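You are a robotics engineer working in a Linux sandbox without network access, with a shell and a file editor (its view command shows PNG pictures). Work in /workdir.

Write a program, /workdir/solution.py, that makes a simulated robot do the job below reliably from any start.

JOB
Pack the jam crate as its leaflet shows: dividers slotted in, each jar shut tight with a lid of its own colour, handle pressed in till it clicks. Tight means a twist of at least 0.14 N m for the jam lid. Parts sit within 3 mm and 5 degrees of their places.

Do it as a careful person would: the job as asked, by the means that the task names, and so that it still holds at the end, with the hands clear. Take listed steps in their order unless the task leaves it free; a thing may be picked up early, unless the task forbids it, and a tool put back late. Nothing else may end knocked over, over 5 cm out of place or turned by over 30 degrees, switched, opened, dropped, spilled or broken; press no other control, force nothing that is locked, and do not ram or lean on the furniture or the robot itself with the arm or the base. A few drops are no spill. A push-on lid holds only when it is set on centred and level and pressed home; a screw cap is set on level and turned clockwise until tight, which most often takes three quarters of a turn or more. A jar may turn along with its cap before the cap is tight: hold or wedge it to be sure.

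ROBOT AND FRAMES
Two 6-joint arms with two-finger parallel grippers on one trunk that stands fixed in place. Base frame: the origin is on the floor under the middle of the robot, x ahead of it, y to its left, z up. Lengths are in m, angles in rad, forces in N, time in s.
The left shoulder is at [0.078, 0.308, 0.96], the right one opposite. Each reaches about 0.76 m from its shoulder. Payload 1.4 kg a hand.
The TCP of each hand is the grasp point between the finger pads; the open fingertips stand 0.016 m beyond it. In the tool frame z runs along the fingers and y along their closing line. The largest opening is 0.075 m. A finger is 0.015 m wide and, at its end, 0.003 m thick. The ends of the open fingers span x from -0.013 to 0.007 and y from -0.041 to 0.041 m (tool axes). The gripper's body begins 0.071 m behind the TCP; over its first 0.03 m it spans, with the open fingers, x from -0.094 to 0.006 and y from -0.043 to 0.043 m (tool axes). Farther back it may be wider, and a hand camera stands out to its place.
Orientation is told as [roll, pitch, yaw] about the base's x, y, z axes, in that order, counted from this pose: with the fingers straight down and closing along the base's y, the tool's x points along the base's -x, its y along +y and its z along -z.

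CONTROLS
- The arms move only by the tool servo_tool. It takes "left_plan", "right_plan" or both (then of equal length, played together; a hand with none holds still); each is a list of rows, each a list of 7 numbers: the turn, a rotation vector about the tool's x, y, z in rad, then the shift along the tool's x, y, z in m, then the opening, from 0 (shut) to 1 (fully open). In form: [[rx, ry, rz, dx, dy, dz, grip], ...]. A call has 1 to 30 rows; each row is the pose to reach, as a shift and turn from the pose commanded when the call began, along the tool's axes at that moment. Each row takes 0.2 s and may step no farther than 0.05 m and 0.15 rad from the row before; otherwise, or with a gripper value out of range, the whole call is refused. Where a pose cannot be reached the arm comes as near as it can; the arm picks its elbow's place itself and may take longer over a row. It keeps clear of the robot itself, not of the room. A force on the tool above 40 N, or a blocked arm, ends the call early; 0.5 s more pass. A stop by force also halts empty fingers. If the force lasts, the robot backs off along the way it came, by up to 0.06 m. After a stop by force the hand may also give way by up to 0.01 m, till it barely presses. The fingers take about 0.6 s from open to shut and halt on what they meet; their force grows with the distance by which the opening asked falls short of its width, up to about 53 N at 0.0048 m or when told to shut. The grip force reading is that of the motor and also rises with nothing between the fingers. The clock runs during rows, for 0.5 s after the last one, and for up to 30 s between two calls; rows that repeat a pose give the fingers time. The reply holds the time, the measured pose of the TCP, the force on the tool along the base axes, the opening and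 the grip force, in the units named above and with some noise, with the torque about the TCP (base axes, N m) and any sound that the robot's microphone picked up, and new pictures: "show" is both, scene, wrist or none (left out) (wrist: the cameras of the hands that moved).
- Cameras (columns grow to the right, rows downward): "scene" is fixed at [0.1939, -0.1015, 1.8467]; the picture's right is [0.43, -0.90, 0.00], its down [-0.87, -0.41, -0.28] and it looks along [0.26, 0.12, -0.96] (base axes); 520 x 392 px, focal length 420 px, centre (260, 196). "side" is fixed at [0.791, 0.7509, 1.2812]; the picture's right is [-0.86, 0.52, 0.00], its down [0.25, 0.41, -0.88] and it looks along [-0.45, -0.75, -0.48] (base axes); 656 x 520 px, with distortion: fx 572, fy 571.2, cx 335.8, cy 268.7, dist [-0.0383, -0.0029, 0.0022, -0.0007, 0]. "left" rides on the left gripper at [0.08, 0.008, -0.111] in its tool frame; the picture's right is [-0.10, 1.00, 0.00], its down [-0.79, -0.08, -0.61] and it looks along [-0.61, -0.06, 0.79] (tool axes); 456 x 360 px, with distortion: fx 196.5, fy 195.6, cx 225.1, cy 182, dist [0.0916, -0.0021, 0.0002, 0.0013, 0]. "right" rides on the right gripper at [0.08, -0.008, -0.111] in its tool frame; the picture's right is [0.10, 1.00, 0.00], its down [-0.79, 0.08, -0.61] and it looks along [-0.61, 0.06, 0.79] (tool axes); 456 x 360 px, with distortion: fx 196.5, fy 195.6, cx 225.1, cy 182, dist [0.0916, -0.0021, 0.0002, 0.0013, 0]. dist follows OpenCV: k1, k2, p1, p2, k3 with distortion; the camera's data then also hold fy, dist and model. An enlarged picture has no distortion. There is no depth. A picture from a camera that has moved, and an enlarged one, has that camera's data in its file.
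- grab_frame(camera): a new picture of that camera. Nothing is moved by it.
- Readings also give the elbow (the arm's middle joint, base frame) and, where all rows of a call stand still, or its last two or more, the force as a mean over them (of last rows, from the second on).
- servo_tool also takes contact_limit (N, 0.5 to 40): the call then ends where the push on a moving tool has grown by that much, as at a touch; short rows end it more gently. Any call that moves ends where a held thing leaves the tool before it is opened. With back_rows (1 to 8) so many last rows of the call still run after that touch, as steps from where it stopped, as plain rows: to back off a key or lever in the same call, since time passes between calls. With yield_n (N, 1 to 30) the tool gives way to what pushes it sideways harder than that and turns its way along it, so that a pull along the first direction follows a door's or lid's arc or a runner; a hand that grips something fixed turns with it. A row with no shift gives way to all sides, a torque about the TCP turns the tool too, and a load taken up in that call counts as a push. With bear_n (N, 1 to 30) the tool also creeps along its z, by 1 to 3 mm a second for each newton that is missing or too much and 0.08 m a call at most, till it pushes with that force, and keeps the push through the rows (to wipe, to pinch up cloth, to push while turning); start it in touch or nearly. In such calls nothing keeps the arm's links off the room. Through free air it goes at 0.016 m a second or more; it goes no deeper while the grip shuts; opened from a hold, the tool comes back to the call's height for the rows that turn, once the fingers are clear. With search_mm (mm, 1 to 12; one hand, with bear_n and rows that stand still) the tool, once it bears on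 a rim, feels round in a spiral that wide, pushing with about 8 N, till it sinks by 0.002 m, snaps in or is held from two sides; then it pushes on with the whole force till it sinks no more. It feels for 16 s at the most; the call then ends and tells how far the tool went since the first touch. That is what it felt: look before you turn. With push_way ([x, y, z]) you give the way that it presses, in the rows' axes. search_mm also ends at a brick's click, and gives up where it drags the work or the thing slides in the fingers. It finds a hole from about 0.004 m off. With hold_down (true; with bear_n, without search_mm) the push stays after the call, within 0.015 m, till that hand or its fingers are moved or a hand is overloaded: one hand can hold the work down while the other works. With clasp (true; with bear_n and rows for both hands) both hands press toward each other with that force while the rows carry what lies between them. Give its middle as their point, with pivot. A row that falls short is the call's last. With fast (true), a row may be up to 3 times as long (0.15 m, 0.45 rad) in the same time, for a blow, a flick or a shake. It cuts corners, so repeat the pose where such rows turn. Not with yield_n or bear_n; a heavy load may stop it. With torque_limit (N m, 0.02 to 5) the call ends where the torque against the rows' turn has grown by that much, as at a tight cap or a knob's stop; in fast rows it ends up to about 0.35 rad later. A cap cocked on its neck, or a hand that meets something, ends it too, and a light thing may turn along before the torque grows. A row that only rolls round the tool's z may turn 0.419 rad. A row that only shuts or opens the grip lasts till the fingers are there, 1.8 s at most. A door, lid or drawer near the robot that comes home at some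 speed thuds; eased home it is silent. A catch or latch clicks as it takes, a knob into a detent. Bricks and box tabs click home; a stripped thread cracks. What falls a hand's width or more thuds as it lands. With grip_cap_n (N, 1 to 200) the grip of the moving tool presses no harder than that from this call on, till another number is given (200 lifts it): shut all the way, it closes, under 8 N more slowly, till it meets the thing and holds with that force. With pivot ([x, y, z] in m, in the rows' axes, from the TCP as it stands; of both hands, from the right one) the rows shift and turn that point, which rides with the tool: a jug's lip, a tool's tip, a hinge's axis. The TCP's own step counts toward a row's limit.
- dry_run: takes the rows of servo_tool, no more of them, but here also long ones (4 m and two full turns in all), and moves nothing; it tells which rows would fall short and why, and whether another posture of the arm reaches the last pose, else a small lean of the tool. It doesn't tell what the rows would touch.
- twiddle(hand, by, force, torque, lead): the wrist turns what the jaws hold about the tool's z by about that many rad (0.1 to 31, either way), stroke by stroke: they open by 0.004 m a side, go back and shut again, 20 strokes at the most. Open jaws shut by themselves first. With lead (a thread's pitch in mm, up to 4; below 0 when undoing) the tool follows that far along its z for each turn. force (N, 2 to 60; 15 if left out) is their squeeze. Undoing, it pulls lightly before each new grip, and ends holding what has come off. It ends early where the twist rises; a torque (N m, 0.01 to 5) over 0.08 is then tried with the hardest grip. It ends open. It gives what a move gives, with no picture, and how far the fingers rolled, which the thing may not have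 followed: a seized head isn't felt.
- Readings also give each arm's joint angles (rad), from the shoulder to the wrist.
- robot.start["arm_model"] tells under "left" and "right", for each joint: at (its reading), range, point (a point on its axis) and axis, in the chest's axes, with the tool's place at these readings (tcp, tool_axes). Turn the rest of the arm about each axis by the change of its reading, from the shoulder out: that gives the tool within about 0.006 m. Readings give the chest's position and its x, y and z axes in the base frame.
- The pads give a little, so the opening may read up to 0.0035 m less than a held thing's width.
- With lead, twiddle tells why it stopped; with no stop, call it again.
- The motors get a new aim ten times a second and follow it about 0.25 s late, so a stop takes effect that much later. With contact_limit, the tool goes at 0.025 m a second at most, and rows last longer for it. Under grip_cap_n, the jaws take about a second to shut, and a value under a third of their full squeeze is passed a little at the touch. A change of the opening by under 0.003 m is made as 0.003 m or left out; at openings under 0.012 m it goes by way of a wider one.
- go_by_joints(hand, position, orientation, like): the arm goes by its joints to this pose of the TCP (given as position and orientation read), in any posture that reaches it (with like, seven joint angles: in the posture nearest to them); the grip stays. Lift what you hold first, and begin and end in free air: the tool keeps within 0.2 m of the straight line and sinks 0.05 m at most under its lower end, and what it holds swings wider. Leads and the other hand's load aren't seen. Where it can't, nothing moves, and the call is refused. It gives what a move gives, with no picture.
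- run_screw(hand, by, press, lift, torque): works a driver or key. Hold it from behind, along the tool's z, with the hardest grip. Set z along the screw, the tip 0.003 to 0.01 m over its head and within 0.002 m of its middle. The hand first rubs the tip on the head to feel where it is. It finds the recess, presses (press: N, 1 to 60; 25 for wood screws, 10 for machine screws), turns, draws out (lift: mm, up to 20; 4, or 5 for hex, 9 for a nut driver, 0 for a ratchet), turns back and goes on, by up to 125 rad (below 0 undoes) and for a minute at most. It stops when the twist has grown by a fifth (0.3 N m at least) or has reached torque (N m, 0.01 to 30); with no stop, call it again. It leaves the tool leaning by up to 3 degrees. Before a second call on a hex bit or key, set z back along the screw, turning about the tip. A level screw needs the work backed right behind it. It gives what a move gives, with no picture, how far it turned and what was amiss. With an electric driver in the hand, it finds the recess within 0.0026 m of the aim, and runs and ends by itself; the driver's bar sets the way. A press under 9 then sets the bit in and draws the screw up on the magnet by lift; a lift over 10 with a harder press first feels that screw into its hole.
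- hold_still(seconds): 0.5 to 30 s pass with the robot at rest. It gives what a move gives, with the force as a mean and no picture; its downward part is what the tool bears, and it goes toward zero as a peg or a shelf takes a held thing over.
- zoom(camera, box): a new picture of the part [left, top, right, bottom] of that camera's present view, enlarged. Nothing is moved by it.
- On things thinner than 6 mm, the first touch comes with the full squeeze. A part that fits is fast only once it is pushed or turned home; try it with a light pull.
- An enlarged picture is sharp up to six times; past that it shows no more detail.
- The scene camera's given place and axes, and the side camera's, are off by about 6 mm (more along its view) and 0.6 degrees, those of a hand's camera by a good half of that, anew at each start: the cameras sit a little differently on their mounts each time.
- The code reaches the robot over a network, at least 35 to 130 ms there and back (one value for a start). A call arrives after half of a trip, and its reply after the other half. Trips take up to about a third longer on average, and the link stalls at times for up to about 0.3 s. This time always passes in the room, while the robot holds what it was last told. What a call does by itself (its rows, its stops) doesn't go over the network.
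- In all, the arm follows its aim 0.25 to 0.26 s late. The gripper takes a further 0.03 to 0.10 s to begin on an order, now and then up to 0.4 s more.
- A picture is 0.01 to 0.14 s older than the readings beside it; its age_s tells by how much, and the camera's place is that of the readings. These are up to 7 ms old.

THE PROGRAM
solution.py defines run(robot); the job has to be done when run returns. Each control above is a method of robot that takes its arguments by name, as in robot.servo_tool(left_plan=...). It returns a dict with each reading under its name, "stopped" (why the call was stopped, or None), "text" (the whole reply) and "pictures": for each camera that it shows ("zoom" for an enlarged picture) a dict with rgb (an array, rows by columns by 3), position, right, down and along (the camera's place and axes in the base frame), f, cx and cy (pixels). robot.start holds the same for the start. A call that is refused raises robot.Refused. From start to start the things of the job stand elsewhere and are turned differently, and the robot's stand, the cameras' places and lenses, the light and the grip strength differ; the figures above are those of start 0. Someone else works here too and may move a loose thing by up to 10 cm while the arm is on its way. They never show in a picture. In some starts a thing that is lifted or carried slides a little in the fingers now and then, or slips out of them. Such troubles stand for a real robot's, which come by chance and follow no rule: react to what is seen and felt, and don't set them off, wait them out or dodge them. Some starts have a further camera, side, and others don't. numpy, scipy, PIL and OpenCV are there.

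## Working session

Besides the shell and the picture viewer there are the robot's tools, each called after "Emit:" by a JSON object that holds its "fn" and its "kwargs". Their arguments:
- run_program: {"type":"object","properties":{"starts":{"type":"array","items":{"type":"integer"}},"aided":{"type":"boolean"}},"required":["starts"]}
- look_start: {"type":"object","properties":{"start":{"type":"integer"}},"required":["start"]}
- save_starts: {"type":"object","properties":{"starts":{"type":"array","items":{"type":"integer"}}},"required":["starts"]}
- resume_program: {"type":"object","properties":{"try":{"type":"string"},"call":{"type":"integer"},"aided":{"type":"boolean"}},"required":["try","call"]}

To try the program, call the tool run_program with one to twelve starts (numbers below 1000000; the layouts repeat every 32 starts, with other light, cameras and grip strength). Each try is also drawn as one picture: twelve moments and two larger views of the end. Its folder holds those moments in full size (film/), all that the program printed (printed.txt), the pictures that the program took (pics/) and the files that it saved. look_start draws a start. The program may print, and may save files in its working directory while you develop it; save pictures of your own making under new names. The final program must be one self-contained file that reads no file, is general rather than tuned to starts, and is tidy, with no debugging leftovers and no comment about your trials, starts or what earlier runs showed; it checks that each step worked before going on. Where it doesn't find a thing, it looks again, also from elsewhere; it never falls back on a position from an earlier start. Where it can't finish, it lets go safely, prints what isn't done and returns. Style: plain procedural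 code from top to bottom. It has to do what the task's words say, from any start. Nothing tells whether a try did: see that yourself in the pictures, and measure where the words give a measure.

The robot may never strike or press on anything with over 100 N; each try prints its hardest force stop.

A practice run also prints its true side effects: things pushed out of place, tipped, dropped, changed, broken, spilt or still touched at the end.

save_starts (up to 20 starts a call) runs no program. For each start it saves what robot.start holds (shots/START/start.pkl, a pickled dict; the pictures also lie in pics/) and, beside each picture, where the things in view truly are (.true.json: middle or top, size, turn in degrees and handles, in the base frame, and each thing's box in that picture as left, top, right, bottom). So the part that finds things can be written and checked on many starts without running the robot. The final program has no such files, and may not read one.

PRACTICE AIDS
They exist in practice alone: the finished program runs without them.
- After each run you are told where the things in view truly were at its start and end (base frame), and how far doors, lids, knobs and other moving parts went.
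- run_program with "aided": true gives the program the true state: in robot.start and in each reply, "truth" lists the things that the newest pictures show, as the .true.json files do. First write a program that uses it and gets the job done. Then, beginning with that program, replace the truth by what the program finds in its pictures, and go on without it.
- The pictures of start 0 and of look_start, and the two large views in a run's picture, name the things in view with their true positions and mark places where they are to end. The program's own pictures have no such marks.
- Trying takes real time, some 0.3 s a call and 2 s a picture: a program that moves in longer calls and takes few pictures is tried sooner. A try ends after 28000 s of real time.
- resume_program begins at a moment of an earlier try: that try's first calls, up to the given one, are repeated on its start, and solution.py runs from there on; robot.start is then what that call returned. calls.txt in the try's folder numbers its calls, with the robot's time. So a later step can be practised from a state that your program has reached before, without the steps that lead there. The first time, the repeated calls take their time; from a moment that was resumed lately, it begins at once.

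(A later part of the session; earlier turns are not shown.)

```bash
cd /workdir && cat src/a_base.py src/b_solids.py src/c_parts.py
```

```text
"""Packs the jam crate: dividers, jars, lids and handle, in the order of the leaflet.

Every part is found by fitting the edges of its model to camera pictures. The fits feed one
Kalman filter that holds the poses of the parts, the cameras and the hands' true poses.
Lengths are in m and angles in rad, unless a name or comment says mm.
"""
import functools
import itertools

import cv2
import numpy as np
from scipy.ndimage import median_filter
from scipy.spatial.transform import Rotation

MM = 0.001
DEG = np.pi / 180
TABLE_Z = 0.74
HANDS = ("left", "right")
UP = np.array([0.0, 0.0, 1.0])
FINGERS_DOWN = np.diag([-1.0, 1.0, -1.0])


# ---------------------------------------------------------------- poses

def unit(v):
    return v / np.maximum(np.linalg.norm(v, axis=-1, keepdims=True), 1e-12)


def wrap(angle, period=2 * np.pi):
    return (angle + period / 2) % period - period / 2


def turn(vector):
    return Rotation.from_rotvec(vector).as_matrix()


def pose(rotation=np.eye(3), position=(0, 0, 0)):
    matrix = np.zeros(np.broadcast_shapes(rotation.shape[:-2], np.shape(position)[:-1]) + (4, 4))
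    matrix[..., :3, :3], matrix[..., :3, 3], matrix[..., 3, 3] = rotation, position, 1
    return matrix


def shift(x=0.0, y=0.0, z=0.0):
    return pose(position=(x, y, z))


def upright(position, yaw=0.0):
    return pose(turn(yaw * UP), position)


def inverse(matrix):
    return pose(matrix[:3, :3].T, -matrix[:3, :3].T @ matrix[:3, 3])


def carry(matrix, points):
    """Points moved by a pose, or by each of many poses."""
    return points @ np.swapaxes(matrix[..., :3, :3], -1, -2) + (matrix[:3, 3] if matrix.ndim == 2 else matrix[:, None, :3, 3])


def from_twist(twist):
    return pose(turn(twist[..., :3]), twist[..., 3:])


def to_twist(matrix):
    return np.concatenate([Rotation.from_matrix(matrix[..., :3, :3]).as_rotvec(), matrix[..., :3, 3]], -1)


def adjoint(matrix):
    """Carries a small twist (turn, shift) from the frame of matrix into its parent frame."""
    rotation = matrix[:3, :3]
    return np.block([[rotation, np.zeros((3, 3))], [np.cross(matrix[:3, 3], rotation.T).T, rotation]])


def yaw_of(matrix):
    return np.arctan2(matrix[1, 0], matrix[0, 0])


def tilt_of(matrix):
    return np.arccos(np.clip(matrix[2, 2], -1, 1))


def tool_pose(position, yaw=0.0, pitch=0.0):
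    """The fingers point down, leaning by pitch toward the heading yaw; the camera trails behind."""
    return pose(turn(yaw * UP) @ turn([0, -pitch, 0]) @ FINGERS_DOWN, position)


# ---------------------------------------------------------------- models made of convex solids

def solid(rings, colour, crease=0.5, weight=1.0, opaque=True, spacing=6 * MM):
    """A convex solid lofted through rings of corners (mm), with sample points on its edges.

    An edge counts with weight where it is an outline, and with crease where both its faces show.
    """
    rings = np.array(rings, float) * MM
    ahead = np.roll(rings, -1, 1)
    middle = rings.mean((0, 1))
    along = ahead - rings
    sides = unit(np.cross(along[:-1] + along[1:], rings[1:] - rings[:-1]))
    cap = unit(np.cross(rings[0] - rings[0].mean(0), along[0]).sum(0))
    faces = np.concatenate([np.broadcast_to(cap, rings[:1].shape), sides, np.broadcast_to(cap, rings[:1].shape)])
    on_face = np.concatenate([rings[:1], rings[:-1], rings[-1:]])
    faces = faces * np.sign(((on_face - middle) * faces).sum(-1, keepdims=True))
    groups = [(rings, ahead, faces[:-1], faces[1:]), (rings[:-1], rings[1:], faces[1:-1], np.roll(faces[1:-1], 1, 1))]
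    start, end, first, second = (np.concatenate([g[k].reshape(-1, 3) for g in groups]) for k in range(4))
    counts = np.maximum(1, np.linalg.norm(end - start, axis=1) / spacing + 0.37).astype(int)
    edge = np.repeat(np.arange(len(counts)), counts)
    share = np.concatenate([(np.arange(n) + 0.5) / n for n in counts])[:, None]
    planes = np.c_[faces.reshape(-1, 3), (faces * on_face).sum(-1).ravel()]
    sharp = (first * second).sum(1)[edge] < 0.8
    return {"point": start[edge] + share * (end - start)[edge], "tangent": unit(end - start)[edge],
            "first": first[edge], "second": second[edge], "crease": crease * sharp,
            "weight": np.full(len(edge), weight), "colour": np.tile(np.log(np.add(colour, 15.0)), (len(edge), 1)),
            "planes": np.unique(planes.round(7), axis=0), "corners": rings.reshape(-1, 3), "opaque": opaque}


def moved(solids, matrix):
    """Copies of solids at another pose."""
    copies = []
    for part in solids:
        copy = dict(part, point=carry(matrix, part["point"]), corners=carry(matrix, part["corners"]))
        copy.update({key: part[key] @ matrix[:3, :3].T for key in ("tangent", "first", "second")})
        normals = part["planes"][:, :3] @ matrix[:3, :3].T
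        copies.append(dict(copy, planes=np.c_[normals, part["planes"][:, 3] + normals @ matrix[:3, 3]]))
    return copies


def depth_outside(part, points):
    """How far points lie outside a solid (below zero inside it)."""
    return (part["planes"][:, :3] @ points.T - part["planes"][:, 3:]).max(0)


def assemble(solids):
    """Joins solids to a model, leaving out the edges that are buried or lie in flush joints."""
    keys = ("point", "tangent", "first", "second", "crease", "weight", "colour")
    model = {key: np.concatenate([part[key] for part in solids]) for key in keys}
    first, second = model["first"], model["second"]
    owner = np.repeat(np.arange(len(solids)), [len(part["point"]) for part in solids])

    def filled(offset):
        probe = model["point"] + 0.1 * MM * offset
        return np.any([(depth_outside(part, probe) < 0) & (owner != k) & part["opaque"]
                       for k, part in enumerate(solids)], axis=0)

    past_first, past_second = (filled(unit(a - b * (a * b).sum(1, keepdims=True)) - 0.3 * b)
                               for a, b in ((second, first), (first, second)))
    beyond = filled(first + second)
    keep = (past_first == beyond) & ~past_second | (past_second == beyond) & ~past_first
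    model["hollow"] = beyond
    model = {key: value[keep] for key, value in model.items()}
    model["solids"] = solids
    model["corners"] = np.concatenate([part["corners"] for part in solids])
    return model


def slab(outline, axis, low, high, colour, **look):
    """A flat outline drawn out along an axis from low to high."""
    return solid([np.insert(np.array(outline, float), axis, level, axis=1) for level in (low, high)], colour, **look)


def block(xs, ys, zs, colour, **look):
    return slab([(xs[0], ys[0]), (xs[1], ys[0]), (xs[1], ys[1]), (xs[0], ys[1])], 2, *zs, colour, **look)


def circle(radius, count=40):
    angles = np.arange(count) * 2 * np.pi / count
    return radius * np.c_[np.cos(angles), np.sin(angles)]


def rounded_square(half, radius):
    angles = (np.arange(4)[:, None] + np.linspace(0, 1, 4)).ravel() * np.pi / 2
    centres = np.repeat([(1, 1), (-1, 1), (-1, -1), (1, -1)], 4, axis=0) * (half - radius)
    return centres + radius * np.c_[np.cos(angles), np.sin(angles)]


def stack(levels, colour, **look):
    """A solid through (outline, height) levels."""
    return solid([np.insert(outline, 2, height, axis=1) for outline, height in levels], colour, **look)


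def patch(outline, height, colour, **look):
    """A level patch of colour: so thin and so undercut that its whole border is an outline."""
    return stack([(outline * 0.01, height - 0.02), (outline, height)], colour, **look)


def ray_span(part, origins, directions):
    """Where rays enter and leave a solid; they miss it where the first exceeds the second."""
    normals, offsets = part["planes"][:, :3], part["planes"][:, 3]
    rate = directions @ normals.T
    reach = (offsets - origins @ normals.T) / np.where(np.abs(rate) < 1e-12, 1e-12, rate)
    return np.where(rate < 0, reach, -np.inf).max(-1), np.where(rate >= 0, reach, np.inf).min(-1)


# ---------------------------------------------------------------- the parts (models in mm, origin under the middle)

MAT, PINE, BIRCH, WALNUT = (85, 105, 145), (205, 160, 100), (215, 190, 130), (130, 80, 55)
GREY, STEEL, WHITE, BLACK = (125, 120, 100), (200, 200, 200), (240, 240, 240), (25, 25, 27)
JAMS = {"red": (170, 45, 50), "orange": (215, 125, 50), "purple": (75, 55, 75)}
CLOTHS = {"red": (190, 70, 75), "orange": (220, 150, 70), "purple": (125, 85, 160)}
FLOOR_Z, WALL_Z, SOCKET_Z = 4.7 * MM, 40 * MM, 33.8 * MM
DIVIDER_HEIGHT, JAR_HEIGHT, LID_HEIGHT, BAR_Z = 34 * MM, 66 * MM, 14 * MM, 108.2 * MM
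RACK_PLACES = {"short divider 1": shift(0, 80 * MM, 6 * MM), "short divider 2": shift(0, 40 * MM, 6 * MM),
               "long divider": shift(0, 0, 6 * MM), "handle": shift(0, -46 * MM, 6 * MM)}

JARS, LIDS = ([f"{kind} {colour} {number}" for colour in JAMS for number in (1, 2)] for kind in ("jar", "lid"))
TIPPED = {name: name.replace("jar", "tipped") for name in JARS}


def kind_of(name):
    """Names start with the kind of part; those of jars and lids go on with their colour."""
    return name.split()[0]


def colour_of(name):
    return name.split()[1]


def crate_solids():
    solids = [block((-90.6, 90.6), (-62.5, 62.5), (0, 4), PINE)]
    steel = {"colour": STEEL, "crease": 0.3, "weight": 0.5}
    for s in (1, -1):
        solids += [block((-90.6, 90.6), (s * 57.4, s * 62.5), (4, 40), PINE),
                   block((s * 85.6, s * 90.6), (-57.4, 57.4), (4, 40), PINE),
                   block((s * 98.1, s * 100.6), (-13, 13), (12, 33.8), **steel)]
        solids += [block(xs, (s * 55.4, s * 57.4), (4, 40), PINE)
                   for xs in ((-85.6, -30.85), (-26.15, 26.15), (30.85, 85.6))]
        for t in (1, -1):
            solids += [block((s * 83.6, s * 85.6), (t * 2.35, t * 55.4), (4, 40), PINE),
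                       block((s * 90.6, s * 98.1), (t * 10.5, t * 13), (12, 33.8), **steel)]
    return solids


def short_divider_solids():
    wing = np.array([(2.45, 0), (53.95, 0), (56.7, 2.75), (56.7, 34), (3.95, 34), (2.45, 31)])
    return [slab(wing * (s, 1), 1, -2, 2, BIRCH) for s in (1, -1)] + [block((-2.45, 2.45), (-2, 2), (0, 16.5), BIRCH)]


def long_divider_solids():
    wing = np.array([(30.95, 0), (82.25, 0), (85, 2.75), (85, 34), (30.95, 34)])
    solids = [block((-26.05, 26.05), (-2, 2), (0, 34), BIRCH)]
    for s in (1, -1):
        solids += [slab(wing * (s, 1), 1, -2, 2, BIRCH), block((s * 26.05, s * 30.95), (-2, 2), (17.5, 34), BIRCH)]
    return solids


def handle_solids():
    legs = [block((s * 91.6, s * 97.1), (-9.8, 9.8), (0, 120), WALNUT) for s in (1, -1)]
    return legs + [slab(circle(6.9, 24) + (0, BAR_Z / MM), 0, -91.6, 91.6, WALNUT)]


def rack_solids():
    solids = [block((-49.8, 49.8), (-16, 96), (0, 6), GREY), block((-104, 104), (-61.6, -16), (0, 6), GREY)]
    for s in (1, -1):
        solids += [block((-34.8, 34.8), (y + s * 2.3, y + s * 8.3), (6, 16), GREY) for y in (0, 40, 80)]
        solids += [block((x - 5.8, x + 5.8), (s * 10.3 - 46, s * 15.6 - 46), (6, 16.5), GREY) for x in (-94.35, 94.35)]
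    return solids


def jar_solids(colour):
    jam, filling, glass = np.array(JAMS[colour]), rounded_square(22.85, 8.5), rounded_square(24.9, 8.9)
    return [stack([(filling * 0.995, 5.8), (filling * 0.995, 45.9)], 0.8 * jam + 0.1 * np.array(MAT), crease=0, weight=0.5),
            patch(filling, 46.2, 1.15 * jam + 15, spacing=3 * MM),
            stack([(glass, 2), (glass, 42)], MAT, crease=0, weight=0.3, opaque=False),
            stack([(glass, 0), (glass, 48), (0.75 * glass, 52)], MAT, crease=0, weight=0, opaque=False),
            stack([(circle(16.9), 52), (circle(16.9), 65.7)], (150, 150, 150), crease=0, weight=0),
            patch(circle(17), 66, WHITE), patch(circle(15.1), 66.2, 0.5 * jam + 40)]


def leaning(angle):
    """The pose of a jar that is tilted toward +x over the edge of its bottom."""
    return pose(turn([0, angle, 0]), 24.9 * MM * np.sin(angle) * UP)


LYING = shift(x=-30 * MM) @ leaning(90 * DEG)


def tipped_solids(colour):
    """A jar that lies on its side with its mouth toward +x."""
    jam, _, glass, body = jar_solids(colour)[:4]
    neck = stack([(circle(16.9), 45), (circle(16.9), 66)], STEEL, crease=0, spacing=3 * MM)
    return moved([jam, glass, body, neck], LYING)


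def lid_solids(colour):
    cloth = np.array(CLOTHS[colour])
    return [stack([(circle(19.85), 0.3), (circle(19.85), 13.2)], 0.7 * cloth ** 2 / cloth.max(), crease=0),
            patch(circle(19.35), 14, 0.7 * cloth + 70, weight=0.7)]


def finger_solids(opening):
    """Both fingers in the tool's frame, their pads that far (m) apart."""
    sections = ((16, 3.1, -7.3, 5.1, 0.45), (-12.1, 7.7, -26.1, 5.8, 0), (-32, 15.9, -44, 6, 0), (-55, 25.4, -94, 6, 0))
    rings = np.array([[(front, inner, z), (front, outer, z), (back, 3, z), (back, inner, z)]
                      for z, outer, back, front, inner in sections]) + (0, opening / MM / 2, 0)
    return [solid(rings[k:k + 2] * (1, s, 1), BLACK, crease=0, weight=weight, spacing=2 * MM)
            for s in (1, -1) for k, weight in enumerate((1, 1, 0))]


def solids_of(name):
    kind = kind_of(name)
    if kind in ("jar", "tipped", "lid"):
        return {"jar": jar_solids, "tipped": tipped_solids, "lid": lid_solids}[kind](colour_of(name))
    return {"crate": crate_solids, "rack": rack_solids, "handle": handle_solids,
            "short": short_divider_solids, "long": long_divider_solids}[kind]()
```

```bash
cd /workdir && cat src/d_fit.py src/e_arm.py src/f_filter.py
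```

```text
# ---------------------------------------------------------------- fitting a model's edges to a picture

def project(view, points):
    """Pixel places of points given in the camera's frame."""
    return points[..., :2] / np.maximum(points[..., 2:], 1e-4) * view["f"] + view["centre"]


def sample(image, places):
    places = places.astype(np.float32)
    return cv2.remap(image, places[..., 0], places[..., 1], cv2.INTER_LINEAR, borderMode=cv2.BORDER_REPLICATE)


def visible_edges(view, model, placed, others):
    """The edge points of a model that show, each with the change of colour expected across it.

    placed is the model's pose in the camera's frame, others lists (model, pose) of the things around.
    """
    eye = inverse(placed)[:3, 3]
    ray = model["point"] - eye
    front, back = (ray * model["first"]).sum(1) < 0, (ray * model["second"]).sum(1) < 0
    outline = (front != back) & ~model["hollow"]
    weight = np.where(outline, model["weight"], model["crease"]) * (front | back)
    points = carry(placed, model["point"])
    places = project(view, points)
    inside = ((places > 4) & (places < np.array(view["image"].shape[1::-1]) - 5)).all(1)
    index = np.flatnonzero((weight > 0) & inside & (points[:, 2] > 0.02))
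    outward = unit(model["first"] + model["second"])[index]
    behind = np.tile(np.log(np.add(MAT, 15.0)), (len(index), 1))
    nearest = np.full(len(index), np.inf)
    seen = np.ones(len(index), bool)
    probe = carry(placed, model["point"][index] + 0.3 * MM * outward)
    for thing, where in [(model, placed)] + others:
        to_thing = inverse(where)
        for part in thing["solids"]:
            box = project(view, carry(where, part["corners"]))
            near = np.flatnonzero(((places[index] > box.min(0) - 6) & (places[index] < box.max(0) + 6)).all(1))
            if not part["opaque"] or not len(near):
                continue
            for offset in [0.0] if thing is model else [0.0, 1.5 * MM, -1.5 * MM]:
                rays = (probe[near] + offset * outward[near] @ placed[:3, :3].T) @ where[:3, :3]
                enter, leave = ray_span(part, to_thing[:3, 3], rays)
                hit = (enter < leave) & (leave > 0)
                seen[near] &= ~(hit & (enter < (0.993 if thing is model else 0.97)))
                closer = near[hit & (enter < nearest[near]) & (offset == 0)]
                nearest[closer], behind[closer] = enter[np.searchsorted(near, closer)], part["colour"][0]
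    contrast = (behind - model["colour"][index]) * outline[index, None]
    contrast = contrast - 0.7 * contrast.mean(1, keepdims=True)
    signed = np.linalg.norm(contrast, axis=1) > 0.2
    weight = np.where(signed, weight[index], np.minimum(weight[index], 0.5))
    return index[seen], (unit(contrast) * signed[:, None])[seen], weight[seen]


def edge_candidates(view, places, normals, cues, reach):
    """Offsets (px) and strengths of the likeliest picture edges along each normal."""
    steps = np.arange(-reach - 2, reach + 3)
    line = places[:, None] + steps[:, None] * normals[:, None]
    sideways = 1.5 * normals[:, None, ::-1] * [-1, 1]
    strips = [sample(view["image"], line + k * sideways) for k in (-1, 0, 1)]
    profile = sum(strips) / 3
    slope = np.linalg.norm(profile[:, 2:] - profile[:, :-2], axis=2)
    before, here, after = slope[:, :-2], slope[:, 1:-1], slope[:, 2:]
    askew = np.linalg.norm(strips[2] - strips[0], axis=2)[:, 2:-2]
    jump = np.log((profile[:, 4:] + 15) / (profile[:, :-4] + 15))
    strength = np.where(cues.any(1)[:, None], (jump * cues[:, None]).sum(2) / 0.16, np.linalg.norm(jump, axis=2) / 0.25)
    strength = np.tanh(strength - 0.2) * ((here >= before) & (here > after) & (here > askew) & (here > 4))
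    offsets = steps[2:-2] + 0.5 * (before - after) / np.minimum(before - 2 * here + after, -1e-6)
    best = np.argsort(-strength, axis=1)[:, :3 + reach // 8]
    return np.take_along_axis(offsets, best, 1), np.take_along_axis(strength, best, 1).clip(0)


def edge_equations(view, model, placed, index):
    """Pixel places and outward normals of edge points, and how a twist of the model moves them."""
    points = model["point"][index]
    seen = carry(placed, points)
    places = project(view, seen)
    tangent = unit(project(view, carry(placed, points + 1e-4 * model["tangent"][index])) - places)
    normals = tangent[:, ::-1] * [-1, 1]
    pull = np.c_[normals, -(normals * seen[:, :2]).sum(1) / seen[:, 2]] * view["f"] / seen[:, 2:] @ placed[:3, :3]
    sign = np.where((pull * (model["first"] + model["second"])[index]).sum(1) < 0, -1.0, 1.0)[:, None]
    return places, normals * sign, np.c_[np.cross(points, pull), pull] * sign


def best_match(rows, offsets, strengths, trust, starts, widths, origin):
    """Robust least squares from many starts at once; origin is where the prior is centred."""
    states = starts
    for width in widths:
        error = offsets - (states @ rows.T)[..., None]
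        match = strengths * np.exp(-0.5 * (error / width) ** 2)
        chosen = match.argmax(2)[..., None]
        weights = np.take_along_axis(match, chosen, 2)[..., 0] * trust
        error = np.take_along_axis(error, chosen, 2)[..., 0]
        scores = weights.sum(1) - 0.5 * ((states - origin) ** 2).sum(1)
        weighted = rows.T * (weights / max(1.0, width / 2) ** 2)[:, None]
        information = weighted @ rows
        states = states + np.linalg.solve(information + np.eye(6), weighted @ error[..., None] - (states - origin)[..., None])[..., 0]
    best = scores.argmax()
    return states[best], information[best], weights[best]


def fit_model(view, model, placed, covariance, others):
    """Fits a model whose pose in the camera's frame is known up to a twist of that covariance.

    Returns the twist found, its information matrix and the share of the edges that agree with it.
    """
    values, vectors = np.linalg.eigh(covariance)
    basis = vectors * np.sqrt(values.clip(1e-12))
    random = np.random.default_rng(0)
    state = np.zeros(6)
    for spread in (1.0, 0.4, 0.1, 0.0):
        now = placed @ from_twist(basis @ state)
        index, cues, weight = visible_edges(view, model, now, others)
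        if len(index) < 8:
            return np.zeros(6), np.zeros((6, 6)), 0.0
        places, normals, rows = edge_equations(view, model, now, index)
        rows = rows @ basis
        doubt = spread * np.percentile(np.linalg.norm(rows, axis=1), 80)
        offsets, strengths = edge_candidates(view, places, normals, cues, int(min(4 + 3 * doubt, 70)))
        fine = max(1.0, 0.25 * MM * view["f"] / np.median(carry(now, model["point"][index])[:, 2]))
        starts = random.normal(size=(int(min(1 + 25 * doubt, 160)), 6)) * spread
        starts[0] = 0
        widths = np.geomspace(max(fine, doubt / 2.5), fine * (1 + spread), 9)
        trust = weight / fine ** 2 * min(0.5, 50 / weight.sum())
        step, information, agreed = best_match(rows, offsets, strengths, trust, starts, widths, -state)
        state = state + step
    to_state = np.linalg.inv(basis)
    return basis @ state, to_state.T @ information @ to_state, agreed.sum() / trust.sum()




# ---------------------------------------------------------------- the arms' kinematics

ARM_FOOT = {"left": shift(0.06, 0.3, 0.96), "right": shift(0.06, -0.3, 0.96)}
JOINT_POINTS = np.array([[0, 0, 0], [0.02, 0, 0], [0.02, 0, 0.264], [0.265, 0, 0.324], [0.265, 0, 0.25], [0.265, 0, 0.25]])
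JOINT_AXES = np.eye(3)[[2, 1, 1, 1, 0, 2]]
WRIST_TO_TCP = np.array([0.044, 0, 0.1663])
PAD = np.array([-1, 0, 9]) * MM
JOINT_LOW = np.array([-2.5, -1.54, -1.33, -3.1, -1.53, -2.06])
JOINT_HIGH = np.array([2.5, 2.06, 1.48, -0.035, 1.53, 2.06])


def arm_pose(joints):
    """The tool's pose over the arm's foot, for one set of joint angles or many."""
    frame = np.eye(4)
    for angle, point, axis in zip(joints.T, JOINT_POINTS, JOINT_AXES):
        rotation = turn(np.multiply.outer(angle, axis))
        frame = frame @ pose(rotation, point - rotation @ point)
    return frame @ pose(FINGERS_DOWN, JOINT_POINTS[5] + FINGERS_DOWN @ WRIST_TO_TCP)


def arm_jacobian(joints):
    """The tool's pose, and the twist that each joint gives it."""
    tools = arm_pose(joints + 1e-5 * np.eye(7, 6, -1))
    return tools[0], to_twist(inverse(tools[0]) @ tools[1:]).T / 1e-5


def arm_joints(tools):
    """Joint angles for one tool pose or many; out of reach, the elbow's angle passes its limit."""
    wrist = tools[..., :3, 3] - tools[..., :3, :3] @ WRIST_TO_TCP
    swing = np.arctan2(wrist[..., 1], wrist[..., 0])
    local = np.swapaxes(turn(swing[..., None] * UP), -1, -2) @ tools[..., :3, :3] @ FINGERS_DOWN
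    lean = np.arctan2(local[..., 0, 2], local[..., 2, 2])
    roll = -np.arcsin(local[..., 1, 2].clip(-1, 1))
    spin = np.arctan2(local[..., 1, 0], local[..., 1, 1])
    upper, fore, drop = np.linalg.norm(np.diff(JOINT_POINTS[1:5], axis=0), axis=1)
    out = np.hypot(wrist[..., 0], wrist[..., 1]) + drop * np.sin(lean) - JOINT_POINTS[1, 0]
    high = wrist[..., 2] + drop * np.cos(lean)
    cosine = (out ** 2 + high ** 2 - upper ** 2 - fore ** 2) / (2 * upper * fore)
    bend = np.arccos(cosine.clip(-1, 1)) - np.maximum(cosine - 1, 0)
    shoulder = np.arctan2(out, high) - np.arctan2(fore * np.sin(bend), upper + fore * np.cos(bend))
    elbow = bend - np.arctan2(*(JOINT_POINTS[3] - JOINT_POINTS[2])[::2])
    return np.stack([swing, shoulder, elbow, lean - shoulder - elbow, roll, spin], -1)
# ---------------------------------------------------------------- what is known: a tree of frames under one Kalman filter

frames = {}
models = {}
readings = {}
notes = {}
covariance = np.zeros((6 * 34, 6 * 34))
HAND_DRIFT = np.array([0.4 * DEG, 0.5 * DEG, 0.3 * DEG, 2 * MM, 2 * MM, 2 * MM])


def spread(tilt, yaw, level, height):
    """Standard deviations of a pose, from degrees and mm."""
    return np.array([tilt * DEG, tilt * DEG, yaw * DEG, level * MM, level * MM, height * MM])


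def locate(name):
    """A frame's pose in the base frame, and the twist that each of the filter's states gives it."""
    if name is None:
        return np.eye(4), np.zeros((6, len(covariance)))
    frame = frames[name]
    above, effect = locate(frame["parent"])
    local, own = arm_jacobian(frame["read"] + frame["offsets"]) if "offsets" in frame else (frame["pose"], np.eye(6))
    effect = adjoint(inverse(local)) @ effect
    effect[:, frame["slot"]] = own
    return above @ local, effect


def relative(name, base):
    (matrix, effect), (base_matrix, base_effect) = locate(name), locate(base)
    matrix = inverse(base_matrix) @ matrix
    return matrix, effect - adjoint(inverse(matrix)) @ base_effect


def place(name, base=None):
    return relative(name, base)[0]


def loosen(name, doubt):
    """Lets a frame have moved by about this twist: along the base axes or, for a held part, the tool's axes at its pads."""
    slot, parent = frames[name]["slot"], frames[name]["parent"]
    axes = np.kron(np.eye(2), place(name)[:3, :3].T)
    if parent in HANDS and name in models:
        axes = adjoint(place(parent, name) @ shift(*PAD))
    covariance[slot, slot] += axes * doubt ** 2 @ axes.T


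def set_frame(name, parent, local, doubt):
    """Starts the estimate of a frame afresh."""
    frame = frames.setdefault(name, {"slot": slice(6 * len(frames), 6 * len(frames) + 6)})
    frame.update(parent=parent, pose=local)
    covariance[frame["slot"]] = covariance[:, frame["slot"]] = 0
    loosen(name, doubt)


def attach(name, parent):
    """From now on the frame rides with another parent."""
    local, effect = relative(name, parent)
    frames[name].update(parent=parent, pose=local)
    covariance[frames[name]["slot"]] = effect @ covariance
    covariance[:, frames[name]["slot"]] = covariance @ effect.T


def lay_down(name, parent, local, doubt):
    """A frame comes to rest on a level support: only the errors of its level place and its yaw carry over."""
    attach(name, parent)
    frames[name]["pose"] = local
    slot, axes = frames[name]["slot"], np.kron(np.eye(2), place(name)[:3, :3].T)
    level = axes * (0, 0, 1, 1, 1, 0) @ axes.T
    covariance[slot] = level @ covariance[slot]
    covariance[:, slot] = covariance[:, slot] @ level.T
    loosen(name, doubt)


def correct(effect, information, pull, final=True):
    """Takes in a measured twist, given as its information matrix and that matrix times the twist."""
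    shared = covariance @ effect.T
    gain = shared @ np.linalg.inv(np.eye(len(effect)) + information @ effect @ shared)
    change = gain @ pull
    for frame in frames.values():
        if "offsets" in frame:
            frame["offsets"] = frame["offsets"] + change[frame["slot"]]
        else:
            frame["pose"] = frame["pose"] @ from_twist(change[frame["slot"]])
    if final:
        covariance[:] -= gain @ information @ shared.T
        covariance[:] = (covariance + covariance.T) / 2


def on_table():
    return [name for name in models if frames[name]["parent"] is None]


def riding_on(parent):
    return [name for name in models if frames[name]["parent"] == parent]


def root_of(name):
    """The thing on the table that a part stands in, or the part itself."""
    return name if frames[name]["parent"] is None else root_of(frames[name]["parent"])


def note_tool(hand, tool):
    """Takes in a tool pose as the motors read it; the hand's own error changes as the arm moves."""
    arm, frame = frames[hand + " joints"], frames[hand]
    joints = arm_joints(inverse(ARM_FOOT[hand]) @ tool)
    kept = np.exp(-0.5 * np.linalg.norm(joints - arm["read"]))
    arm["read"] = joints
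    frame["pose"] = from_twist(kept * to_twist(frame["pose"]))
    covariance[frame["slot"]] *= kept
    covariance[:, frame["slot"]] *= kept
    covariance[frame["slot"], frame["slot"]] += np.diag((1 - kept ** 2) * HAND_DRIFT ** 2)


def read_tool(reply, hand):
    rotation = Rotation.from_euler("xyz", reply[hand + "_orientation"]).as_matrix()
    return pose(rotation @ FINGERS_DOWN, reply[hand + "_position"])


def note(reply):
    """Takes in the readings of a move and hands the reply on."""
    readings.update(reply)
    for hand in HANDS:
        note_tool(hand, read_tool(reply, hand))
    return reply


def camera_pose(picture):
    left, _, right = np.linalg.svd(np.transpose([picture[axis] for axis in ("right", "down", "along")]))
    return pose(left @ right, picture["position"])


def set_up_frames(start):
    for table in (frames, models, readings, notes):
        table.clear()
    readings.update(start)
    notes.update({hand + " opening": start[hand + "_grip_width"] for hand in HANDS})
    notes.update(racked=list(RACK_PLACES), slotted={}, done=[], moved=[], calibrated=[], labels={}, turned={},
                 purple_end=np.array([1, -1, 0]))
    for camera, picture in start["pictures"].items():
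        if camera in HANDS:
            tool = read_tool(start, camera)
            mount = inverse(tool) @ camera_pose(picture)
            set_frame(camera + " foot", None, ARM_FOOT[camera], spread(1.5, 1.5, 6, 6))
            set_frame(camera + " joints", camera + " foot", np.eye(4), np.full(6, 2.5 * DEG))
            frames[camera + " joints"].update(read=arm_joints(inverse(ARM_FOOT[camera]) @ tool), offsets=np.zeros(6))
            set_frame(camera, camera + " joints", np.eye(4), HAND_DRIFT)
            set_frame(camera + " camera", camera, mount, spread(0.3, 0.3, 3, 3))
            frames[camera + " camera"].update(mount=mount, lens=picture)
        else:
            set_frame(camera + " camera", None, camera_pose(picture), spread(0.6, 0.6, 6, 12))
            frames[camera + " camera"].update(lens=picture)
```

```bash
cd /workdir && cat src/g_look.py
```

```text
# ---------------------------------------------------------------- looking

LEAST_FIT = {"crate": 0.42, "lid": 0.25}
JAR_SPIN = 12 * DEG
GRID = 3 * MM
SPOTS = np.stack(np.meshgrid(np.arange(0.18, 0.76, GRID), np.arange(-0.58, 0.44, GRID), [TABLE_Z], indexing="ij"), -1)[:, :, 0]


def take_view(robot, camera, points=SPOTS[::20, ::20].reshape(-1, 3)):
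    """An enlarged picture around points of the base frame, or None where they are out of sight."""
    frame = frames[camera + " camera"]
    lens = frame["lens"]
    size = np.array(lens["rgb"].shape[1::-1], float)
    seen = carry(inverse(place(camera + " camera")), points)
    flat = (seen[:, :2] / np.maximum(seen[:, 2:], 0.02)).clip(-2, 2)
    flat *= 1 + lens.get("dist", [0])[0] * (flat ** 2).sum(1, keepdims=True)
    pixels = (flat * lens["f"] + (lens["cx"], lens["cy"])).clip(0, size)
    if np.ptp(pixels, axis=0).min() < 1:
        return None
    half = size / 2 * np.clip(1.1 * (np.ptp(pixels, axis=0) / size).max(), 1 / 6, 1)
    middle = np.clip((pixels.min(0) + pixels.max(0)) / 2, half, size - half)
    box = np.r_[middle - half, middle + half].round()
    picture = robot.zoom(camera=camera, box=[int(side) for side in box])["pictures"]["zoom"]
    if camera in HANDS:
        note_tool(camera, camera_pose(picture) @ inverse(frame["mount"]))
    return {"camera": camera + " camera", "image": cv2.GaussianBlur(np.asarray(picture["rgb"], np.float32), (0, 0), 0.7),
            "f": picture["f"], "centre": np.array([picture["cx"], picture["cy"]]) - 0.5}


def model_of(name):
    if name in HANDS:
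        return assemble(finger_solids(readings[name + "_grip_width"]))
    return models[name]


def view_of(robot, camera, name, margin=4 * MM):
    """An enlarged picture of where a thing may be."""
    effect = relative(name, camera + " camera")[1]
    margin += 2.5 * np.sqrt(np.diag(effect @ covariance @ effect.T)[3:].max())
    points = carry(place(name), model_of(name)["point"])
    return take_view(robot, camera, np.concatenate([points + margin * way for way in np.r_[np.eye(3), -np.eye(3)]]))


def fit_view(view, name, least):
    """Fits a thing to a picture and, from the quality least on, takes the fit in. Returns its quality."""
    model = model_of(name)
    middle, size = model["point"].mean(0), model["point"].std(0).max() * 1.5
    for last in (False, True):
        placed, effect = relative(name, view["camera"])
        sight = middle - inverse(placed)[:3, 3]
        blur = max(0.15 * MM, 0.5 * np.linalg.norm(sight) / view["f"])
        bias = np.diag(np.repeat([blur / size, blur], 3) ** 2)
        bias[3:, 3:] += np.outer(sight, sight) * (0.7 * blur / size) ** 2
        bias = adjoint(shift(*middle)) @ bias @ adjoint(shift(*middle)).T
        prior = 2 * effect @ covariance @ effect.T + 4 * bias
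        others = [(model_of(other), place(other, view["camera"])) for other in [*models, *HANDS] if other != name]
        twist, information, quality = fit_model(view, model, placed, prior, others)
        if quality < least:
            return quality
        final = last or np.linalg.norm(twist[3:]) + size * np.linalg.norm(twist[:3]) < 4 * MM
        damping = np.linalg.inv(np.eye(6) + information @ bias)
        correct(effect, damping @ information, damping @ (information + np.linalg.inv(prior)) @ twist, final)
        if final:
            return quality


def recognise(view, name, slip=None):
    """Whether a picture shows a thing where it should be or, if that fits clearly better, moved by about slip."""
    if view is None:
        return False
    least = LEAST_FIT.get(kind_of(name), 0.33)
    if slip is not None:
        better, before = max(least, fit_view(view, name, np.inf) + 0.08), covariance.copy()
        loosen(name, slip)
        covariance[frames[name]["slot"], frames[name]["slot"]][2, 2] += JAR_SPIN ** 2 * (name in JARS)
        if fit_view(view, name, better) >= better:
            say("SLIPPED", name)  #DEV
            return True
        covariance[:] = before
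    return fit_view(view, name, least) >= least


def measure(robot, camera, name, slip=None):
    """Looks at a thing. Returns whether it is there."""
    return recognise(view_of(robot, camera, name, 4 * MM if slip is None else 8 * MM), name, slip)


def colours_at(view, points):
    """The picture's colours at rows of points of the base frame; grey where they are out of the picture."""
    places = project(view, carry(inverse(place(view["camera"])), points))
    shown = ((places > 0) & (places < view["image"].shape[1::-1])).all(-1, keepdims=True)
    return np.where(shown, sample(view["image"], places), 128.0)


def ring_colours(view, where, radii, heights):
    """The picture's colours along level rings (mm) round the axis of a pose."""
    rings = [np.insert(circle(radius), 2, height, axis=1) for radius in radii for height in heights]
    return colours_at(view, carry(where, np.array(rings) * MM))


def colour_seen(view, where, kind):
    """The colour of a lid or of the jam in a jar, by its most vivid places: glare pales the rest."""
    colours = ring_colours(view, where, range(4, 17, 3), (2, 8, 14) if kind == "lid" else (30, 44, 58))
    vivid = np.ptp(colours, axis=2)
    red, green, blue = np.median(colours[vivid >= np.percentile(vivid, 70)], axis=0)
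    return "purple" if red < 1.13 * blue else "orange" if np.arctan2(green - blue, red - green) > 20 * DEG else "red"


def is_checked(view, where):
    """Whether the checked pattern of a lid's top shows at this pose."""
    logs = np.log(ring_colours(view, where, (6, 8, 10), [LID_HEIGHT / MM]) + 15)
    pattern = np.median(np.abs(np.roll(logs, 3, 1) - 2 * logs + np.roll(logs, -3, 1)).max(2))
    say("pattern %.2f" % pattern)  #DEV
    return pattern > 0.12


def read_labels(view, name):
    """Tells a jar's labelled sides by their print and turns its frame's y toward them. Returns whether it had to."""
    across, high = np.meshgrid(np.arange(-17, 18), np.arange(15, 35))
    face = np.stack([across, np.full(across.shape, -25), high], -1) * MM
    for quarter in range(4):
        side = place(name) @ upright((0, 0, 0), quarter * np.pi / 2)
        facing = -unit(carry(inverse(side), place(view["camera"])[:3, 3]) - face.mean((0, 1)))[1]
        green = np.log(colours_at(view, carry(side, face))[..., 1] + 15)
        detail = np.abs(green[:, 6:] - 2 * green[:, 3:-3] + green[:, :-6]).mean()
        notes["labels"][name] += (-1) ** quarter * np.clip((detail - 0.085) / 0.03, -1, 1) * np.clip((facing - 0.03) / 0.07, 0, 1)
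    say("labels", name, "%.2f" % notes["labels"][name])  #DEV
    if notes["labels"][name] >= 0:
        return False
    quarter_turn, slot = upright((0, 0, 0), np.pi / 2), frames[name]["slot"]
    notes["labels"][name] *= -1
    frames[name]["pose"] = frames[name]["pose"] @ quarter_turn
    covariance[slot] = adjoint(quarter_turn).T @ covariance[slot]
    covariance[:, slot] = covariance[:, slot] @ adjoint(quarter_turn)
    return True


# ---------------------------------------------------------------- maps of the table, and finding things on it

def mat_map(view):
    """For each spot of the table's grid, how much it looks like bare mat (0 to 1)."""
    logs = np.log(cv2.blur(colours_at(view, SPOTS), (2, 2)) + 5)
    blueness = logs[..., 1:] - logs[..., :1]
    bluish = (blueness > (0.05, 0.2)).all(-1)
    usual = np.median(blueness[bluish], axis=0) if bluish.any() else 1.0
    return (2.5 * (blueness / usual).min(-1) - 0.7).clip(0, 1).astype(np.float32)


def find_mat(view):
    """The mat's lowest and highest x and y."""
    pieces, stats = cv2.connectedComponentsWithStats((mat_map(view) > 0.7).astype(np.uint8))[1:3]
    mat = pieces == 1 + stats[1:, cv2.CC_STAT_AREA].argmax()
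    rows, columns = (np.flatnonzero(mat.sum(axis) > least)[[0, -1]] for axis, least in ((1, 60), (0, 12)))
    return SPOTS[rows, columns, :2]


def on_mat(points, margin):
    low, high = notes["mat"]
    return ((points[..., :2] > low + margin) & (points[..., :2] < high - margin)).all(-1)


def bare_map(view):
    """Like mat_map; off the mat, a spot is bare where it looks like the rest of its row."""
    logs = np.log(cv2.blur(colours_at(view, SPOTS), (2, 2)) + 5)
    tint = logs - 0.8 * logs.mean(-1, keepdims=True)
    plain = (1.5 - np.linalg.norm(tint - median_filter(tint, (1, 61, 1)), axis=2) / 0.08).clip(0, 1)
    return np.maximum(mat_map(view), plain * ~on_mat(SPOTS, 8 * MM)).astype(np.float32)


def silhouette(solids, where, eye):
    """The spots of the table's grid that solids hide from an eye."""
    mask = np.zeros(SPOTS.shape[:2], np.uint8)
    for part in solids:
        rays = carry(where, part["corners"]) - eye
        cells = (eye + rays * (TABLE_Z - eye[2]) / np.minimum(rays[:, 2:], -0.01) - SPOTS[0, 0])[:, 1::-1] / GRID
        cv2.fillConvexPoly(mask, cv2.convexHull((8 * cells).round().astype(np.int32)), 1, shift=3)
    return mask


def disc(cells):
    return cv2.getStructuringElement(cv2.MORPH_ELLIPSE, (2 * cells + 1, 2 * cells + 1))


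def distance_to(mask):
    return GRID * cv2.distanceTransform((mask == 0).astype(np.uint8), cv2.DIST_L2, 5).clip(0, 1000)


def map_value(grid, points):
    """What a map of the table holds under points of the base frame."""
    cells = ((points[..., :2] - SPOTS[0, 0, :2]) / GRID).round().astype(int).clip(0, np.array(grid.shape) - 1)
    return grid[cells[..., 0], cells[..., 1]]


def map_strangers(view):
    """Notes how far each spot lies from anything on the mat that is not a known part."""
    eye = place(view["camera"])[:3, 3]
    known = np.any([silhouette(models[name]["solids"], place(name), eye) for name in models] + [SPOTS[..., 2] < 0], axis=0)
    strange = (mat_map(view) < 0.5) & on_mat(SPOTS, 10 * MM) & (distance_to(known) > 10 * MM)
    notes["room"] = distance_to(cv2.morphologyEx(strange.astype(np.uint8), cv2.MORPH_OPEN, np.ones((2, 2))))


def undisturbed(robot):
    """Whether no bare mat shows where a thing should stand."""
    bare, eye = mat_map(take_view(robot, "scene")) > 0.8, place("scene camera")[:3, 3]
    cores = [cv2.erode(silhouette(models[name]["solids"], place(name), eye), np.ones((5, 5))) > 0 for name in on_table()]
    say("bare", {n: round(float(bare[c].mean()), 2) for n, c in zip(on_table(), cores) if bare[c].mean() > 0.03})  #DEV
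    return all(bare[core].sum() <= 0.2 * core.sum() for core in cores)


def search(view, solids, rests):
    """Poses on the table, best first, at which the solids' outline matches what covers the table."""
    bare, eye = bare_map(view), place(view["camera"])[:3, 3]
    middle = np.array(bare.shape) // 2
    scores = np.zeros((len(rests), *bare.shape), np.float32)
    for rows, columns in itertools.product(*(np.array_split(np.arange(n), 1 + n // 70) for n in bare.shape)):
        tile = np.ix_(rows, columns)
        for score, rest in zip(scores, rests):
            inside = silhouette(solids, shift(*SPOTS[tuple(middle)]) @ rest, eye + SPOTS[tuple(middle)] - SPOTS[tile].mean((0, 1)))
            border = cv2.dilate(inside, disc(4)) - cv2.dilate(inside, disc(1))
            left, top, width, height = cv2.boundingRect(np.r_[np.argwhere(border), [middle]][:, ::-1].astype(np.int32))
            kernel = (border / max(1, border.sum()) - inside / max(1, inside.sum()))[top:top + height, left:left + width]
            score[tile] = cv2.filter2D(bare, -1, kernel, anchor=(int(middle[1] - left), int(middle[0] - top)),
                                       borderType=cv2.BORDER_CONSTANT)[tile]
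    best = scores.max(0) * on_mat(SPOTS, -25 * MM)
    peaks = np.argwhere((best == cv2.dilate(best, np.ones((13, 13)))) & (best > 0.3))
    return [shift(*SPOTS[row, column]) @ rests[scores[:, row, column].argmax()]
            for row, column in sorted(peaks, key=lambda peak: -best[tuple(peak)])]


def build_model(name):
    """The rack's model includes the parts that still stand in it, the crate's the dividers that are home."""
    inside = {"rack": {part: RACK_PLACES[part] for part in notes["racked"]}, "crate": notes["slotted"]}.get(name, {})
    return assemble(solids_of(name) + [piece for part, where in inside.items() for piece in moved(solids_of(part), where)])


def rests_of(kind):
    """The poses in which a kind of part is looked for."""
    yaws = {"crate": range(0, 180, 5), "rack": range(-40, 41, 5), "jar": range(0, 90, 15),
            "tipped": range(0, 360, 15), "lid": [0]}[kind]
    return [upright((0, 0, 0), yaw * DEG) for yaw in yaws]


def occupied(point):
    """Whether a point of the table lies under a thing that is known."""
    return any(depth_outside(part, carry(inverse(place(name)), point[None] + 3 * MM * UP))[0] < 5 * MM
               for name in on_table() for part in models[name]["solids"])


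def suppose(view, name, where):
    """Enters a thing at a rough pose on the table. Returns how well the view agrees."""
    models[name] = build_model(name)
    set_frame(name, view["camera"], inverse(place(view["camera"])) @ where, np.zeros(6))
    lay_down(name, None, where, spread(0.1, {"jar": 15, "tipped": 12, "lid": 0}.get(kind_of(name), 4), 5, 0.1))
    return fit_view(view, name, np.inf)


def identify(robot, camera, where, names):
    """Takes a close look at a likely pose, and enters the one of these like things that it shows."""
    kind = kind_of(names[0])
    corners = carry(where, build_model(names[0])["corners"])
    view = take_view(robot, camera, np.r_[corners + 10 * MM, corners - 10 * MM])
    if view is not None and kind in ("jar", "lid"):
        names = [name for name in names if colour_of(name) == colour_seen(view, where, kind)]
    if view is None or not names or kind == "lid" and not is_checked(view, where):
        return
    name, reversed_pose = names[0], where @ upright((0, 0, 0), np.pi)
    if kind == "crate" and where[:3, 0] @ notes["purple_end"] < 0:
        where = reversed_pose
    if kind == "tipped" and suppose(view, name, reversed_pose) > suppose(view, name, where):
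        where = reversed_pose
    suppose(view, name, where)
    if not recognise(view, name):
        del models[name]
    elif kind == "jar":
        notes["labels"][name] = 0.0
        read_labels(view, name)


def missing():
    """The things to search for; a jar that was known and is gone may have tipped over."""
    names = [name for name in ("crate", "rack", *JARS, *LIDS)
             if name not in models and name not in notes["done"] and TIPPED.get(name) not in models]
    return names + [TIPPED[name] for name in names if name in JARS and name in frames]


def find_in_view(robot, view):
    """Looks over as much of the table as a view shows for the things that are missing."""
    camera = kind_of(view["camera"])
    for kind in ("crate", "rack", "jar", "lid", "tipped"):
        wanted = [name for name in missing() if kind_of(name) == kind]
        if not wanted:
            continue
        solids, tries = build_model(wanted[0])["solids"], len(wanted) + 12
        for part in riding_on(wanted[0]):
            solids += moved(models[part]["solids"], frames[part]["pose"])
        before = place(view["camera"])
        for where in search(view, solids, rests_of(kind)):
            where[:2, 3] = carry(place(view["camera"]) @ inverse(before), where[:3, 3])[:2]
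            if wanted and tries and not occupied(where[:3, 3]):
                identify(robot, camera, where, wanted)
                wanted, tries = [name for name in wanted if name not in models], tries - 1
```

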